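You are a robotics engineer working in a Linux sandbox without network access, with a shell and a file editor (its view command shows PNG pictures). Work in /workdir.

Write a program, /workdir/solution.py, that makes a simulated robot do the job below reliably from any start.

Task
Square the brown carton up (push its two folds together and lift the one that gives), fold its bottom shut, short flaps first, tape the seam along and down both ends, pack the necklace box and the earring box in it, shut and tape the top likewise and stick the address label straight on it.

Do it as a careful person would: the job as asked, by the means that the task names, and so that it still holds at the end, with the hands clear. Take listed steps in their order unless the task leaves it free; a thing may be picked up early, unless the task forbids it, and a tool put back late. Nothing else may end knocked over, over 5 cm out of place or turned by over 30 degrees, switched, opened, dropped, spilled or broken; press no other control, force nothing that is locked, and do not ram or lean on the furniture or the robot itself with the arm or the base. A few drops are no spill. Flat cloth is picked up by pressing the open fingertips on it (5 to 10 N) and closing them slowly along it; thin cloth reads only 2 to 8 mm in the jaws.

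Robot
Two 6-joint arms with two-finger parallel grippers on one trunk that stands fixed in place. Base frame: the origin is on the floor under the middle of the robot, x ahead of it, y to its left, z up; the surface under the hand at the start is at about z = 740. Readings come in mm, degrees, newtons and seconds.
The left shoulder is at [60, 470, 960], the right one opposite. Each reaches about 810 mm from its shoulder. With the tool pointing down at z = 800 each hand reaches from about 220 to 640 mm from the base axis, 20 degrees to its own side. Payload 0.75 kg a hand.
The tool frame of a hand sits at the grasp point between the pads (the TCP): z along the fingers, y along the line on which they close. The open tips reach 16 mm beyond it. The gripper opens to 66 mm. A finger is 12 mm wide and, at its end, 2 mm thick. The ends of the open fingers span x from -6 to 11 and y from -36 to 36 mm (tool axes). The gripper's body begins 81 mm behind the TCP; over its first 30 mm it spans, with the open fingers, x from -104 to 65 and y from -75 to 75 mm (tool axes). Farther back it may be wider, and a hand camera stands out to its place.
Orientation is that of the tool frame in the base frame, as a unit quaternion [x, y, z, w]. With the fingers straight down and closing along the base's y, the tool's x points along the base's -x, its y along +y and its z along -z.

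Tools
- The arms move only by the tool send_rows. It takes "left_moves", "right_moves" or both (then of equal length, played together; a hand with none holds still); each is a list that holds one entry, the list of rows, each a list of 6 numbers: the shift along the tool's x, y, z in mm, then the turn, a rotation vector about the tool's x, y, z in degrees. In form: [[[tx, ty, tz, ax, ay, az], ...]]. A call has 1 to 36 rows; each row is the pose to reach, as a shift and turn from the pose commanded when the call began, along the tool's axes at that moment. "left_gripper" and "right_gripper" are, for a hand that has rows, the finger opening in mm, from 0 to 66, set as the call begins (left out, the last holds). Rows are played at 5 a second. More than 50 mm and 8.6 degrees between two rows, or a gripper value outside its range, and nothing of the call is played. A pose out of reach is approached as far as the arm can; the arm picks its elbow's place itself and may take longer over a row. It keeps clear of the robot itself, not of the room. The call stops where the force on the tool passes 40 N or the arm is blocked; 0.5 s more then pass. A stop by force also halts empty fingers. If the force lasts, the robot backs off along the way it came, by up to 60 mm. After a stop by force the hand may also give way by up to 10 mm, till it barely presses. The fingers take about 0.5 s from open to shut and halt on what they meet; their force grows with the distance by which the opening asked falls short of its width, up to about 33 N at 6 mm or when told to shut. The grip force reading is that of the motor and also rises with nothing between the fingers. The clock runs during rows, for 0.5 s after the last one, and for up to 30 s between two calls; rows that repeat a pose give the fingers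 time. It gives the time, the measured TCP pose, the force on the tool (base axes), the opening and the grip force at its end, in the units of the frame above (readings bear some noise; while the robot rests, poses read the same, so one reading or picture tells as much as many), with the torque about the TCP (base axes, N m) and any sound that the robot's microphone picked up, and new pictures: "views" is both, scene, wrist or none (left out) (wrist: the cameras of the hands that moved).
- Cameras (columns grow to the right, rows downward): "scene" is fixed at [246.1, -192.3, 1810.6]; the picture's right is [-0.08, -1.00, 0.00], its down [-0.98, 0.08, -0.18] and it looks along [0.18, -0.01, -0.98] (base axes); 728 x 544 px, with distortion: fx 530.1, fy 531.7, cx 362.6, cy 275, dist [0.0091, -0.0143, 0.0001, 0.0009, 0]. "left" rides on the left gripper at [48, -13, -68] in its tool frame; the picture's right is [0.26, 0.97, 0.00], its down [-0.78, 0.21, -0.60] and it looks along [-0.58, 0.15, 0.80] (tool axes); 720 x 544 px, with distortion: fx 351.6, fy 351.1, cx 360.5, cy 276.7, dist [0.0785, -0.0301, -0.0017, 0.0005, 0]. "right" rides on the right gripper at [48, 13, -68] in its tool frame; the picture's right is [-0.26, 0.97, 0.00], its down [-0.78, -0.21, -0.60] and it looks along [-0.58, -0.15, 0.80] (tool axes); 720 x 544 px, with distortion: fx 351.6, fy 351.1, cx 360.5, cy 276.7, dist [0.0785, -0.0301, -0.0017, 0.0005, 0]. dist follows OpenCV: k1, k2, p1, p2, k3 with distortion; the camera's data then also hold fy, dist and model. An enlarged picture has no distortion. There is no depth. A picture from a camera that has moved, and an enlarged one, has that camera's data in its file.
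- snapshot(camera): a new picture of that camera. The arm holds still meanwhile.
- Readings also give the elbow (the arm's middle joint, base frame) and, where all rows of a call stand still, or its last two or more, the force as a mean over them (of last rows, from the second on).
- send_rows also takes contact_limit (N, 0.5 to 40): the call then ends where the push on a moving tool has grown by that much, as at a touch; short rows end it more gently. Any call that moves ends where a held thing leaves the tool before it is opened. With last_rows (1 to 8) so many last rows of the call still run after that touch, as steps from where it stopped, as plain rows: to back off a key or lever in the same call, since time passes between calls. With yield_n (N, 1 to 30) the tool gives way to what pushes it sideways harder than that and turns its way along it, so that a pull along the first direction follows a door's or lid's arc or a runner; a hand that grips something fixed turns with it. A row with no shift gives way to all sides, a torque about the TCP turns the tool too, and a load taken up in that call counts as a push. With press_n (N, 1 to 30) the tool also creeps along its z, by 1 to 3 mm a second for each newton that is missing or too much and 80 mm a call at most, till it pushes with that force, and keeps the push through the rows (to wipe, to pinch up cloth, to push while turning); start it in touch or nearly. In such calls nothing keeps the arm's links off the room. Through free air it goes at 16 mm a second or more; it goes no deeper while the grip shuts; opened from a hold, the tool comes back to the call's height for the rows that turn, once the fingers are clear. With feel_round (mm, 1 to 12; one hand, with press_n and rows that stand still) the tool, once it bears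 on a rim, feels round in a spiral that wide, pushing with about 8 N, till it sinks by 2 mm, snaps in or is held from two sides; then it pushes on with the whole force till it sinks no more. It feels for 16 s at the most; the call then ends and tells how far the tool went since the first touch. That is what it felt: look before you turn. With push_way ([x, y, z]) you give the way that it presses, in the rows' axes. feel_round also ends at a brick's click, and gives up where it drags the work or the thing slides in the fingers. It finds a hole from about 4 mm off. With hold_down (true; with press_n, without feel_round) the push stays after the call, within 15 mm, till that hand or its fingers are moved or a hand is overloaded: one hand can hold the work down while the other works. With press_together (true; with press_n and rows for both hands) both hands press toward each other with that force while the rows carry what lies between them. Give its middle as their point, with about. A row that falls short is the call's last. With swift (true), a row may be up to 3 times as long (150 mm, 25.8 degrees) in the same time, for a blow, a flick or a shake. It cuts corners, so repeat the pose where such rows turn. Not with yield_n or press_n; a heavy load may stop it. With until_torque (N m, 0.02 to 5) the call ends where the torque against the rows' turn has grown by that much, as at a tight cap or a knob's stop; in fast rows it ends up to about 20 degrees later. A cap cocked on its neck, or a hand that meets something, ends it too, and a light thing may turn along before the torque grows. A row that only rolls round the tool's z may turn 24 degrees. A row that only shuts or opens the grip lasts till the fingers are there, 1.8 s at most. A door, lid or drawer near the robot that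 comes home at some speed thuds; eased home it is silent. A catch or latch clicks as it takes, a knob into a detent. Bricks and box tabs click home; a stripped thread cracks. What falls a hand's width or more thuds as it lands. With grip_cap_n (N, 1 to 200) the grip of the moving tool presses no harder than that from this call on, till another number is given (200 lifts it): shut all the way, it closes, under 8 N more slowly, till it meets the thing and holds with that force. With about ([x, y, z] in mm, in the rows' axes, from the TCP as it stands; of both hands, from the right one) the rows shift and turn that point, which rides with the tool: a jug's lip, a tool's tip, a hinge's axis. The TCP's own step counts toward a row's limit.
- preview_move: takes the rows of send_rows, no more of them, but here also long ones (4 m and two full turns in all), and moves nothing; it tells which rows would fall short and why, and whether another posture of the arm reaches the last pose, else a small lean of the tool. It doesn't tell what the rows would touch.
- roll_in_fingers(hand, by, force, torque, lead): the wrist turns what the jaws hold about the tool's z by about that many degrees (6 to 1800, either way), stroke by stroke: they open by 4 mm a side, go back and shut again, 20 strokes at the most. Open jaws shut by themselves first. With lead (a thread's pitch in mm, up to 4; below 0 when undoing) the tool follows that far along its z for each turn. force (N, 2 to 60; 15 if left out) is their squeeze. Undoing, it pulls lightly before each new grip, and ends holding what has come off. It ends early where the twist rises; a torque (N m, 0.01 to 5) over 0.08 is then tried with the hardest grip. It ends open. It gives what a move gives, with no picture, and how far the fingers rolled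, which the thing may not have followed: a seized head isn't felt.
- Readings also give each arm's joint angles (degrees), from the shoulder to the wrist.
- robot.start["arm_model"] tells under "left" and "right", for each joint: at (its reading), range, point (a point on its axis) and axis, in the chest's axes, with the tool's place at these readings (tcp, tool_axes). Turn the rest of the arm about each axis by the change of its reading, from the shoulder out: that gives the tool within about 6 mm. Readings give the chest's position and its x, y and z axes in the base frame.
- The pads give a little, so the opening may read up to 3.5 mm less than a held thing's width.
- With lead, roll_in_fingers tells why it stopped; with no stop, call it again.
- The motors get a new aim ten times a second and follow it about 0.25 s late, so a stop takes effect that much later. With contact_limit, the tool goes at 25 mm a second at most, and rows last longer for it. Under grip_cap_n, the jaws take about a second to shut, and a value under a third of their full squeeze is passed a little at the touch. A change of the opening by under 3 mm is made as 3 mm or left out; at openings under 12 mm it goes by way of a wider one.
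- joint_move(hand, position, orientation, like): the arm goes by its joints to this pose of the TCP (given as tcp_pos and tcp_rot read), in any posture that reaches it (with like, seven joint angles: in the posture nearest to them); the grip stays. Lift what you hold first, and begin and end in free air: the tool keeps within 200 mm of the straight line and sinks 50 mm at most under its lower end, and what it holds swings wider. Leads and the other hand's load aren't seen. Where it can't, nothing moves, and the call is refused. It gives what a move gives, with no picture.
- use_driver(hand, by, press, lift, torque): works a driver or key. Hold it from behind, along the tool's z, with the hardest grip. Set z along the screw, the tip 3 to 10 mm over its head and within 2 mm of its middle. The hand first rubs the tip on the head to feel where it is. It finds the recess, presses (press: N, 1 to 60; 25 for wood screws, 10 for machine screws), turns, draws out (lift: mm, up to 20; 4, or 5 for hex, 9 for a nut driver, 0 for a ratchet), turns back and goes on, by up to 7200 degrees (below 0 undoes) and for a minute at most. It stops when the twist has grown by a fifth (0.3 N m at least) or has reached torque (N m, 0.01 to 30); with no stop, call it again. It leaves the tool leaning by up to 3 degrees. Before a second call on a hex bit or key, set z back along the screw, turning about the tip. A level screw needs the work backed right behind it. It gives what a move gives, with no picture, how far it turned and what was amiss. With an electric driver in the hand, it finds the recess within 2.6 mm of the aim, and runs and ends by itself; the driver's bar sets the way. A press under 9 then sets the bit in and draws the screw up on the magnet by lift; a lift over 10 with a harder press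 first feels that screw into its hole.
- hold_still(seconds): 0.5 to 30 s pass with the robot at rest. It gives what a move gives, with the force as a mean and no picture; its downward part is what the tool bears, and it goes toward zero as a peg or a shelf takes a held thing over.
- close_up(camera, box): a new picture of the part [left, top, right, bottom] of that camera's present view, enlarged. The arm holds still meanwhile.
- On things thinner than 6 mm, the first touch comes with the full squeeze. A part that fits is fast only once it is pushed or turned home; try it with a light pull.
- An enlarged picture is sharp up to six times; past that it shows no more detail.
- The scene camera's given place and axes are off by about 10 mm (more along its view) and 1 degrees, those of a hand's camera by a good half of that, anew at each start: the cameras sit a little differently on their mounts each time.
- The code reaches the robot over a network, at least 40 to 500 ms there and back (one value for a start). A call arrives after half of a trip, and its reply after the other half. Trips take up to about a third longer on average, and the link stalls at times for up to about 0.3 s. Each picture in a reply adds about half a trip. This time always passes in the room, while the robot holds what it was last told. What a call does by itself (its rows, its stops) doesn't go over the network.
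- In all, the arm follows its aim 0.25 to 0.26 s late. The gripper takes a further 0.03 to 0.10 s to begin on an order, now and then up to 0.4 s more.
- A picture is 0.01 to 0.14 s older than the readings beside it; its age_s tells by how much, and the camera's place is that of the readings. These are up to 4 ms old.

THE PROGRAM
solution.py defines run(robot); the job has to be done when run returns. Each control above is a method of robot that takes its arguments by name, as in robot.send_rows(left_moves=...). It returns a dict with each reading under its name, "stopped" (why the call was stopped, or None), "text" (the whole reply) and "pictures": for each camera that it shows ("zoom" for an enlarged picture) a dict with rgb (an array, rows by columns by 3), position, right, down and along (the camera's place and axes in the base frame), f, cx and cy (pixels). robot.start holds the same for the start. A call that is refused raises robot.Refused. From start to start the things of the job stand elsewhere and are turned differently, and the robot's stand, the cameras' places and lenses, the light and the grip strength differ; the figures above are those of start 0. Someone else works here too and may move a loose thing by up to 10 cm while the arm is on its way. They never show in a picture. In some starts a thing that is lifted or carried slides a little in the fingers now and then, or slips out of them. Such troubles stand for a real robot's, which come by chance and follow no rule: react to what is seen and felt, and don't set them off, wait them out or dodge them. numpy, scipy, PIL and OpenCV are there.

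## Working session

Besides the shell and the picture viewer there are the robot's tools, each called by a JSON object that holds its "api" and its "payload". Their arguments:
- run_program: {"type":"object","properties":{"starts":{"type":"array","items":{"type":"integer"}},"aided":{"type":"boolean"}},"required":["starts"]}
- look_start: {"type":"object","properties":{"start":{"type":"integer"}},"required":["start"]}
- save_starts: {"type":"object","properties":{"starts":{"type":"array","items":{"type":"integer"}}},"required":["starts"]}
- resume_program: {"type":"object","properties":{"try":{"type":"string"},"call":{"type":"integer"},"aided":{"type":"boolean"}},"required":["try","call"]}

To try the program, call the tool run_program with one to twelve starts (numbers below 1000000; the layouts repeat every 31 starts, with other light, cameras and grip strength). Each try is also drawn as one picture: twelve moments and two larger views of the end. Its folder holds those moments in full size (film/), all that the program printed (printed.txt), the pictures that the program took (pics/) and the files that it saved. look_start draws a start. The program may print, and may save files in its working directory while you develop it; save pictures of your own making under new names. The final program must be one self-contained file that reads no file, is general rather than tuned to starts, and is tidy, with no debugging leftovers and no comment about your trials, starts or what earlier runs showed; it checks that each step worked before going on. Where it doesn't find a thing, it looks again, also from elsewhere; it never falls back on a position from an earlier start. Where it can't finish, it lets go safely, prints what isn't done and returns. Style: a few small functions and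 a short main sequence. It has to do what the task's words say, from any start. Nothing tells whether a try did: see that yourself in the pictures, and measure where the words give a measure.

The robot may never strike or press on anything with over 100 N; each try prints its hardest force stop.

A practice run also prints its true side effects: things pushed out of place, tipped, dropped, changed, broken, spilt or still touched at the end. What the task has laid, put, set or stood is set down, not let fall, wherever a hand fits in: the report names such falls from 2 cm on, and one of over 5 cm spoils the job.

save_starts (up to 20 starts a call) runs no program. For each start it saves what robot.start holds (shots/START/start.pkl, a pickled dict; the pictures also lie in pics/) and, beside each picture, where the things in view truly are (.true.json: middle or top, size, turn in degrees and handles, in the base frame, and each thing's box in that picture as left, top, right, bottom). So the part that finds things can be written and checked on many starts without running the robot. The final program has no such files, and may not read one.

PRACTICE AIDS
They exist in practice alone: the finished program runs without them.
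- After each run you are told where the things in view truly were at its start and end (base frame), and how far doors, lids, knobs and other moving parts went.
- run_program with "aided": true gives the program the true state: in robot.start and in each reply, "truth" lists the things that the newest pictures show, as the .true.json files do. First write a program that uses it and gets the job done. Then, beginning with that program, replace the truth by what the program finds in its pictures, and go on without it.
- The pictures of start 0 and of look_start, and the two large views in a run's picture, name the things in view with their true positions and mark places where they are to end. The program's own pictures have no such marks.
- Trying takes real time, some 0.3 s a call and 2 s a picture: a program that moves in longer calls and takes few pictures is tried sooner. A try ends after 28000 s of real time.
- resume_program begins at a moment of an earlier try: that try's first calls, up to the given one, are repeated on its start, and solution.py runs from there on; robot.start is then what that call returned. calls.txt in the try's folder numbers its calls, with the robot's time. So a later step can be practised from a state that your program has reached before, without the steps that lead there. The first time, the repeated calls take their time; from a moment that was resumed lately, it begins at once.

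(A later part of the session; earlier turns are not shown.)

```bash
cd /workdir; ls dev; ls runs | tail -8; ls runs/060_start7/pics; wc -l dev/*.py
```

```text
cal1.py
cal2.py
cal3.py
calib.py
col.py
e1.py
e10.py
e11.py
e12.py
e13.py
e14.py
e15.py
e16.py
e17.py
e18.py
e19.py
e2.py
e20.py
e21.py
e22.py
e23.py
e24.py
e25.py
e26.py
e27.py
e28.py
e29.py
e3.py
e30.py
e4.py
e5.py
e6.py
e7.py
e8.py
e9.py
id.py
id2.py
k1.py
k2.py
lay.py
leaf.png
lib0.py
lib1.py
t_cal.py
tools.py
vis0.py
053_start7
054_start7
055_start7
056_start7
057_start7
058_start7
059_start7
060_start7
238_right.json
238_right.png
245_scene.json
245_scene.png
247_scene.json
247_scene.png
249_scene.json
249_scene.png
251_scene.json
251_scene.png
253_scene.json
253_scene.png
254_scene.json
254_scene.png
255_zoom.json
255_zoom.png
257_scene.json
257_scene.png
259_scene.json
259_scene.png
261_scene.json
261_scene.png
262_zoom.json
262_zoom.png
   26 dev/cal1.py
   49 dev/cal2.py
   39 dev/cal3.py
  104 dev/calib.py
  151 dev/col.py
   29 dev/e1.py
   16 dev/e10.py
   18 dev/e11.py
   25 dev/e12.py
   44 dev/e13.py
   41 dev/e14.py
   19 dev/e15.py
   18 dev/e16.py
   11 dev/e17.py
   24 dev/e18.py
   16 dev/e19.py
   30 dev/e2.py
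   18 dev/e20.py
   18 dev/e21.py
   10 dev/e22.py
   23 dev/e23.py
   22 dev/e24.py
   15 dev/e25.py
   17 dev/e26.py
   17 dev/e27.py
    7 dev/e28.py
   12 dev/e29.py
   30 dev/e3.py
   19 dev/e30.py
   21 dev/e4.py
    9 dev/e5.py
   14 dev/e6.py
   15 dev/e7.py
   18 dev/e8.py
   15 dev/e9.py
   23 dev/id.py
   23 dev/id2.py
   31 dev/k1.py
   90 dev/k2.py
   28 dev/lay.py
   77 dev/lib0.py
  152 dev/lib1.py
   37 dev/t_cal.py
   27 dev/tools.py
   21 dev/vis0.py
 1469 total
```

```bash
cd /workdir; cat dev/lib0.py dev/vis0.py dev/lib1.py
```

```text
import json, time, pickle
import numpy as np
import cv2
from scipy.spatial.transform import Rotation as Rot, Slerp

def unit(v):
    v = np.asarray(v, float); return v/np.linalg.norm(v)
def rot(axis, deg):
    return Rot.from_rotvec(unit(axis)*np.radians(deg)).as_matrix()
def tool(z, y):
    z = unit(z); y = unit(np.asarray(y, float)-z*np.dot(y, z))
    return np.column_stack([np.cross(y, z), y, z])
def ang(A, B):
    return np.degrees(Rot.from_matrix(A.T@B).magnitude())
def pose(r, h):
    return np.array(r[h+'_tcp_pos']), Rot.from_quat(r[h+'_tcp_rot']).as_matrix()
DOWN = tool([0,0,-1],[0,1,0])
np.set_printoptions(precision=1, suppress=True, linewidth=200)

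SIDE = {'left': 1, 'right': -1}
UPPER, FORE, HAND = 305.9, 300.0, 199.8
LO = np.array([-175, -104, 2, -175, -105, -175.]); HI = np.array([175, 70, 178, 175, 126, 175.])
FLANGE = np.array([[0,0,1],[0,1,0],[-1,0,0.]])
def rx(a):
    c, s = np.cos(np.radians(a)), np.sin(np.radians(a)); return np.array([[1,0,0],[0,c,-s],[0,s,c]])
def ry(a):
    c, s = np.cos(np.radians(a)), np.sin(np.radians(a)); return np.array([[c,0,s],[0,1,0],[-s,0,c]])
def rz(a):
    c, s = np.cos(np.radians(a)), np.sin(np.radians(a)); return np.array([[c,-s,0],[s,c,0],[0,0,1]])
def chain(h, q):
    s = SIDE[h]
    base = np.array([60, 470*s, 960.]); A = rz(-s*q[0])
    elbow = base + A@ry(q[1]-78.75)@[UPPER,0,0]
    F = A@ry(q[1]+q[2]-90); wrist = elbow + F[:,0]*FORE
    G = F@rx(-s*q[3]); H = G@ry(q[4]); R = H@rx(-s*q[5])@FLANGE
    p = wrist + R[:,2]*HAND
    axes = np.array([[0,0,-s], A[:,1], A[:,1], -s*F[:,0], G[:,1], -s*R[:,2]])
    pts = np.array([base, base, elbow, wrist, wrist, wrist])
    return p, R, axes, pts
def fk(h, q):
    return chain(h, q)[:2]
def jac(h, q):
    p, R, axes, pts = chain(h, q)
    return np.vstack([np.cross(axes, p-pts).T/1000, axes.T])
def ik_all(h, p, R):
    s = SIDE[h]
    w = np.asarray(p, float) - R[:,2]*HAND - [60, 470*s, 960]
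    d = np.linalg.norm(w)
    if d > UPPER+FORE-0.5 or d < 20: return []
    az = np.degrees(np.arctan2(w[1], w[0])); el = np.degrees(np.arcsin(w[2]/d))
    e1 = el + np.degrees(np.arccos((UPPER**2+d*d-FORE**2)/(2*UPPER*d)))
    e2 = el - np.degrees(np.arccos((FORE**2+d*d-UPPER**2)/(2*FORE*d)))
    q2 = 78.75-e1; q3 = 90-q2-e2
    M = (rz(az)@ry(-e2)).T@R@FLANGE.T
    b = np.degrees(np.arccos(np.clip(M[0,0], -1, 1)))
    a = np.degrees(np.arctan2(M[1,0], -M[2,0])); c = np.degrees(np.arctan2(M[0,1], M[0,2]))
    wrap = lambda v: (v+180) % 360-180
    return [np.array([-s*az, q2, q3, wrap(-s*(a+k)), m*b, wrap(-s*(c+k))]) for k, m in ((0, 1), (180, -1))]
def ik(h, p, R, near):
    sol = ik_all(h, p, R)
    return min(sol, key=lambda q: np.abs(q-near).sum()) if sol else None
def joints(r, h):
    return np.delete(np.array(r[h+'_joint angles'], float), 2)

class Log:
    def __init__(self, robot):
        self.robot = robot; self.start = robot.start; self.Refused = robot.Refused; self.calls = []
    def __getattr__(self, name):
        def f(**kw):
            r = getattr(self.robot, name)(**kw)
            self.calls.append((name, kw, {k: v for k, v in r.items() if k != 'pictures'}))
            extra={k: v for k, v in r.items() if not k.startswith(('stopped', 'left', 'right', 'chest')) and k not in ('stops so far', 'taken', 't', 'text', 'pictures', 'truth', 'stopped')}
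            if extra: print('  EXTRA', r.get('t'), name, str(extra)[:300])
            return r
        return f
    def save(self, extra=None):
        pickle.dump((self.calls, extra), open('log.pkl', 'wb'))
def cam_of(pic):
    return np.array(pic['position'],float), np.column_stack([pic['right'],pic['down'],pic['along']])
def intr(pic):
    K=np.array([[pic['f'],0,pic['cx']],[0,pic.get('fy',pic['f']),pic['cy']],[0,0,1.]])
    return K,np.array(pic.get('dist',np.zeros(5)),float)
def ortho(C):
    u,_,v=np.linalg.svd(C); return u@v
def proj(pic,P,cam=None):
    c,C=cam or pic.get('cam') or cam_of(pic); K,d=intr(pic)
    X=(np.asarray(P,float)-c)@C; x=X[...,0]/X[...,2]; y=X[...,1]/X[...,2]; r2=x*x+y*y
    g=1+d[0]*r2+d[1]*r2*r2+d[4]*r2**3
    xd=x*g+2*d[2]*x*y+d[3]*(r2+2*x*x); yd=y*g+d[2]*(r2+2*y*y)+2*d[3]*x*y
    out=np.stack([xd*K[0,0]+K[0,2],yd*K[1,1]+K[1,2]],-1)
    out[(X[...,2]<1)|(r2>2.5)]=-1e4
    return out
def rays(pic,uv,cam=None):
    c,C=cam or pic.get('cam') or cam_of(pic); K,d=intr(pic)
    n=cv2.undistortPoints(np.asarray(uv,float).reshape(-1,1,2),K,d).reshape(-1,2)
    return np.column_stack([n,np.ones(len(n))])@C.T
def onplane(pic,uv,z,cam=None):
    c,C=cam or pic.get('cam') or cam_of(pic); r=rays(pic,uv,cam); return c+r*((z-c[2])/r[:,2])[:,None]
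import re
SAG = np.array([0, -.22, -.11, -.67, -.66, 0]); FRIC = np.array([.17, .49, .12, .14, .17, .15]); LOADF = np.array([0, .09, .09, 0, 0, 0])
def gravity(h, q):
    p, R, ax, pts = chain(h, q)
    ms = [(.8, (pts[1]+pts[2])/2, 1), (.3, pts[2]*.7+pts[3]*.3, 2), (.4, pts[2]*.2+pts[3]*.8, 3), (.15, pts[3]+R[:,2]*50, 4), (.55, p-R[:,2]*105-R[:,0]*10, 5)]
    t = np.zeros(6)
    for m, x, l in ms:
        t[:l+1] += m*.00981*np.einsum('ij,ij->i', np.cross(x-pts[:l+1], [0,0,-1]), ax[:l+1])
    return t
def lag(h, q, way):
    g = gravity(h, q)
    return SAG*g + way*(FRIC+LOADF*np.abs(g))
def quat(R): return Rot.from_matrix(R).as_quat().tolist()
def between(a, b, t):
    return a[0]+(b[0]-a[0])*t, a[1]@Rot.from_rotvec(Rot.from_matrix(a[1].T@b[1]).as_rotvec()*t).as_matrix()

class Arm:
    def __init__(self, h):
        self.h = h; self.off = np.zeros(6); self.mount = np.zeros(6); self.cmd = None
        self.bias = np.zeros(6); self.way = np.zeros(6)
    def read(self, r):
        h = self.h; p, R = pose(r, h); q = joints(r, h)
        fine = ik(h, p, R, q)
        if fine is not None and np.abs(fine-q).max() < 1: q = fine
        self.q = q+self.off; self.p, self.R = fk(h, self.q); self.force = np.array(r[h+'_wrist_force']); self.opening = r[h+'_opening']
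    def set_offsets(self, off, mount):
        self.q = self.q+off-self.off; self.goal = self.goal+off-self.off; self.off, self.mount = off, mount
        self.p, self.R = fk(self.h, self.q); self.aim = fk(self.h, self.goal)
    def order(self, q):
        step = q-self.goal
        self.way = np.clip(self.way+step/.15, -1, 1); self.goal = q
        self.aim = fk(self.h, q)
        return fk(self.h, q-self.off+lag(self.h, q, self.way)+self.bias)

class Bot:
    def __init__(self, robot):
        self.robot = robot; self.arms = {h: Arm(h) for h in SIDE}; self.L = self.arms['left']; self.R = self.arms['right']
        self.scene_error = np.zeros(6); self.took(robot.start)
    def took(self, r):
        self.r = r
        if 'truth' in r: self.truth = {t['name'].replace('brown carton ', ''): t for t in r['truth']}
        if 'left_tcp_pos' in r:
            for a in self.arms.values(): a.read(r)
            self.t = r['t']
        return r
    def jump(self, h, p, R, near=None):
        a = self.arms[h]; q = ik(h, p, R, a.q if near is None else near)
        a.goal = a.q; a.bias[:] = 0; cmd = a.order(q)
        r = self.took(self.robot.joint_move(hand=h, position=cmd[0].tolist(), orientation=quat(cmd[1]), like=np.insert(q-a.off, 2, 0).tolist()))
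        a.cmd = cmd
        if r['stopped']: print('STOP jump', r['stopped'])
    def play(self, cmds, grip={}, **kw):
        rows = {h: [self.arms[h].cmd] for h in cmds}
        for step in zip(*cmds.values()):
            n = int(max(max(np.linalg.norm(c[0]-rows[h][-1][0])/48, ang(c[1], rows[h][-1][1])/8.2) for h, c in zip(cmds, step)))+1
            for h, c in zip(cmds, step): rows[h] += [between(rows[h][-1], c, (i+1)/n) for i in range(n)]
        cmds = {h: c[1:] for h, c in rows.items()}
        n = len(next(iter(cmds.values())))
        for i in range(0, n, 36):
            args = dict(kw)
            for h, c in cmds.items():
                p0, R0 = self.arms[h].cmd
                args[h+'_moves'] = [[np.append(R0.T@(p-p0), np.degrees(Rot.from_matrix(R0.T@R).as_rotvec())).tolist() for p, R in c[i:i+36]]]
                if h in grip: args[h+'_gripper'] = grip[h]
            r = self.took(self.robot.send_rows(**args))
            for h, c in cmds.items(): self.arms[h].cmd = c[i:i+36][-1]
            if r['stopped'] or 'short' in r['text']:
                print('STOP', r['t'], str(r['stopped'])[:70], [l for l in r['text'].split('\n') if 'short' in l])
            if r['stopped']:
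                for h in cmds: self.jump(h, self.arms[h].p, self.arms[h].R)
                return False
        return True
    def follow(self, paths, grip={}, speed=20, turn=5, **kw):
        """paths: hand -> list of true poses (equal lengths)"""
        dense = {h: [] for h in paths}; last = {h: self.arms[h].aim for h in paths}
        for k in range(len(next(iter(paths.values())))):
            n = max(max(np.linalg.norm(np.asarray(w[k][0])-last[h][0])/speed, ang(w[k][1], last[h][1])/turn) for h, w in paths.items())
            n = max(1, int(np.ceil(n)))
            for h, w in paths.items():
                nxt = (np.asarray(w[k][0], float), w[k][1])
                dense[h] += [between(last[h], nxt, (i+1)/n) for i in range(n)]; last[h] = nxt
        cmds = {}
        for h, w in dense.items():
            a = self.arms[h]; cmds[h] = []
            for p, R in w:
                q = ik(h, p, R, a.goal)
                if q is None or (q < LO).any() or (q > HI).any(): raise RuntimeError(f'{h} cannot reach {p} {q}')
                cmds[h].append(a.order(q))
        return self.play(cmds, grip, **kw)
    def swing(self, goals, grip={}):
        n = 1
        for h, q in goals.items():
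            poses = [fk(h, g) for g in np.linspace(self.arms[h].goal, q, 13)]
            n = max(n, *(12*max(np.linalg.norm(u[0]-v[0])/34, ang(u[1], v[1])/6.5) for u, v in zip(poses, poses[1:])))
        steps = np.linspace(0, 1, int(n)+2)[1:].tolist()+[1]
        starts = {h: self.arms[h].goal for h in goals}
        return self.play({h: [self.arms[h].order(starts[h]+(q-starts[h])*t) for t in steps] for h, q in goals.items()}, grip)
    def view(self, cam='scene', box=None):
        h = None if cam == 'scene' else cam
        v = dict(self.look(cam, box), hand=h, q=h and self.arms[h].q-self.arms[h].off)
        v['grey'] = cv2.cvtColor(v['rgb'], cv2.COLOR_RGB2GRAY)
        v['cam'] = true_cam(v, self.arms[h].off, self.arms[h].mount) if h else true_cam(v, None, self.scene_error)
        return v
    def go(self, h, *poses, grip=None, **kw):
        return self.follow({h: list(poses)}, {} if grip is None else {h: grip}, **kw)
    def grip(self, h, w, **kw):
        return self.play({h: [self.arms[h].cmd]*2}, {h: w}, **kw)
    def settle(self, *hands, tol=1.2, tries=3):
        for _ in range(tries):
            cmds = {}
            for h in hands:
                a = self.arms[h]; e = a.goal-a.q
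                if np.linalg.norm(a.aim[0]-a.p) < tol and np.abs(e).max() < .6: continue
                big = np.abs(e) > .06
                a.bias += np.where(big & (e*a.way > 0), e*.9, 0); a.way = np.where(big, np.sign(e), a.way)
                cmds[h] = [a.order(a.goal)]*2
            if not cmds: return
            self.play(cmds)
    def look(self, cam='scene', box=None):
        r = self.took(self.robot.snapshot(camera=cam) if box is None else self.robot.close_up(camera=cam, box=[int(v) for v in box]))
        return r['pictures'][cam if box is None else 'zoom']
    def say(self, tag=''):
        s = f'{self.t:.0f}s {tag}:'
        for a in self.arms.values():
            if a.cmd is not None: s += f' {a.h[0].upper()}{a.p.round().astype(int)} e{a.p-a.aim[0]} F{a.force.round().astype(int)}' + (f' o{a.opening}' if 0 < a.opening < 66 else '')
        print(re.sub(' +', ' ', s))
    def state(self, tag=''):
        t = self.truth; c = t.get('brown carton')
        s = f'   [{tag}] ' + (f"front {c['centre']} yaw {c['yaw']} tilt {c['tilt']} " if c else '')
        s += ' '.join(f"{''.join(w[0] for w in k.split())}={v['now']:.0f}" for k, v in sorted(t.items()) if 'now' in v)
        print(s)
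    def brief(self, tag=''):
        t = self.truth; c = t.get('brown carton')
        s = f'{self.t:.0f}s {tag}: ' + (f"{[round(v) for v in c['centre']]} y{c['yaw']:.0f} t{c['tilt']} " if c else '')
        s += ' '.join(f"{''.join(w[0] for w in k.split())}={v['now']:.0f}" for k, v in sorted(t.items()) if 'now' in v and abs(v['now']) > 1.5 and k not in ('back wall', 'right wall'))
        for a in self.arms.values(): s += f' {a.h[0].upper()}e{(a.p-a.aim[0]).round().astype(int)}'
        print(re.sub(' +', ' ', s))
def dev_save(b, name, **extra):
    st = {h: {k: v for k, v in vars(a).items()} for h, a in b.arms.items()}
    pickle.dump((st, {k: v for k, v in vars(b).items() if k not in ('robot', 'arms', 'L', 'R', 'r')}, extra), open(f'state_{name}.pkl', 'wb'))
    print('SAVED', name, 'after call', len(b.robot.calls), 't', b.t)
def dev_load(robot, path):
    b = Bot(robot); st, rest, extra = pickle.load(open('/workdir/runs/'+path, 'rb'))
    for h, a in b.arms.items(): vars(a).update(st[h])
    vars(b).update(rest)
    return b
def lean(toward, deg, y):
    """tool whose fingers point down and, by deg, along the level direction toward"""
    return tool(unit(toward)*np.sin(np.radians(deg))-np.array([0,0,np.cos(np.radians(deg))]), y)
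def tip(p, R):
    return np.asarray(p, float)-R@[2.5, 0, 16], R
X, Y, Z = np.eye(3)
```

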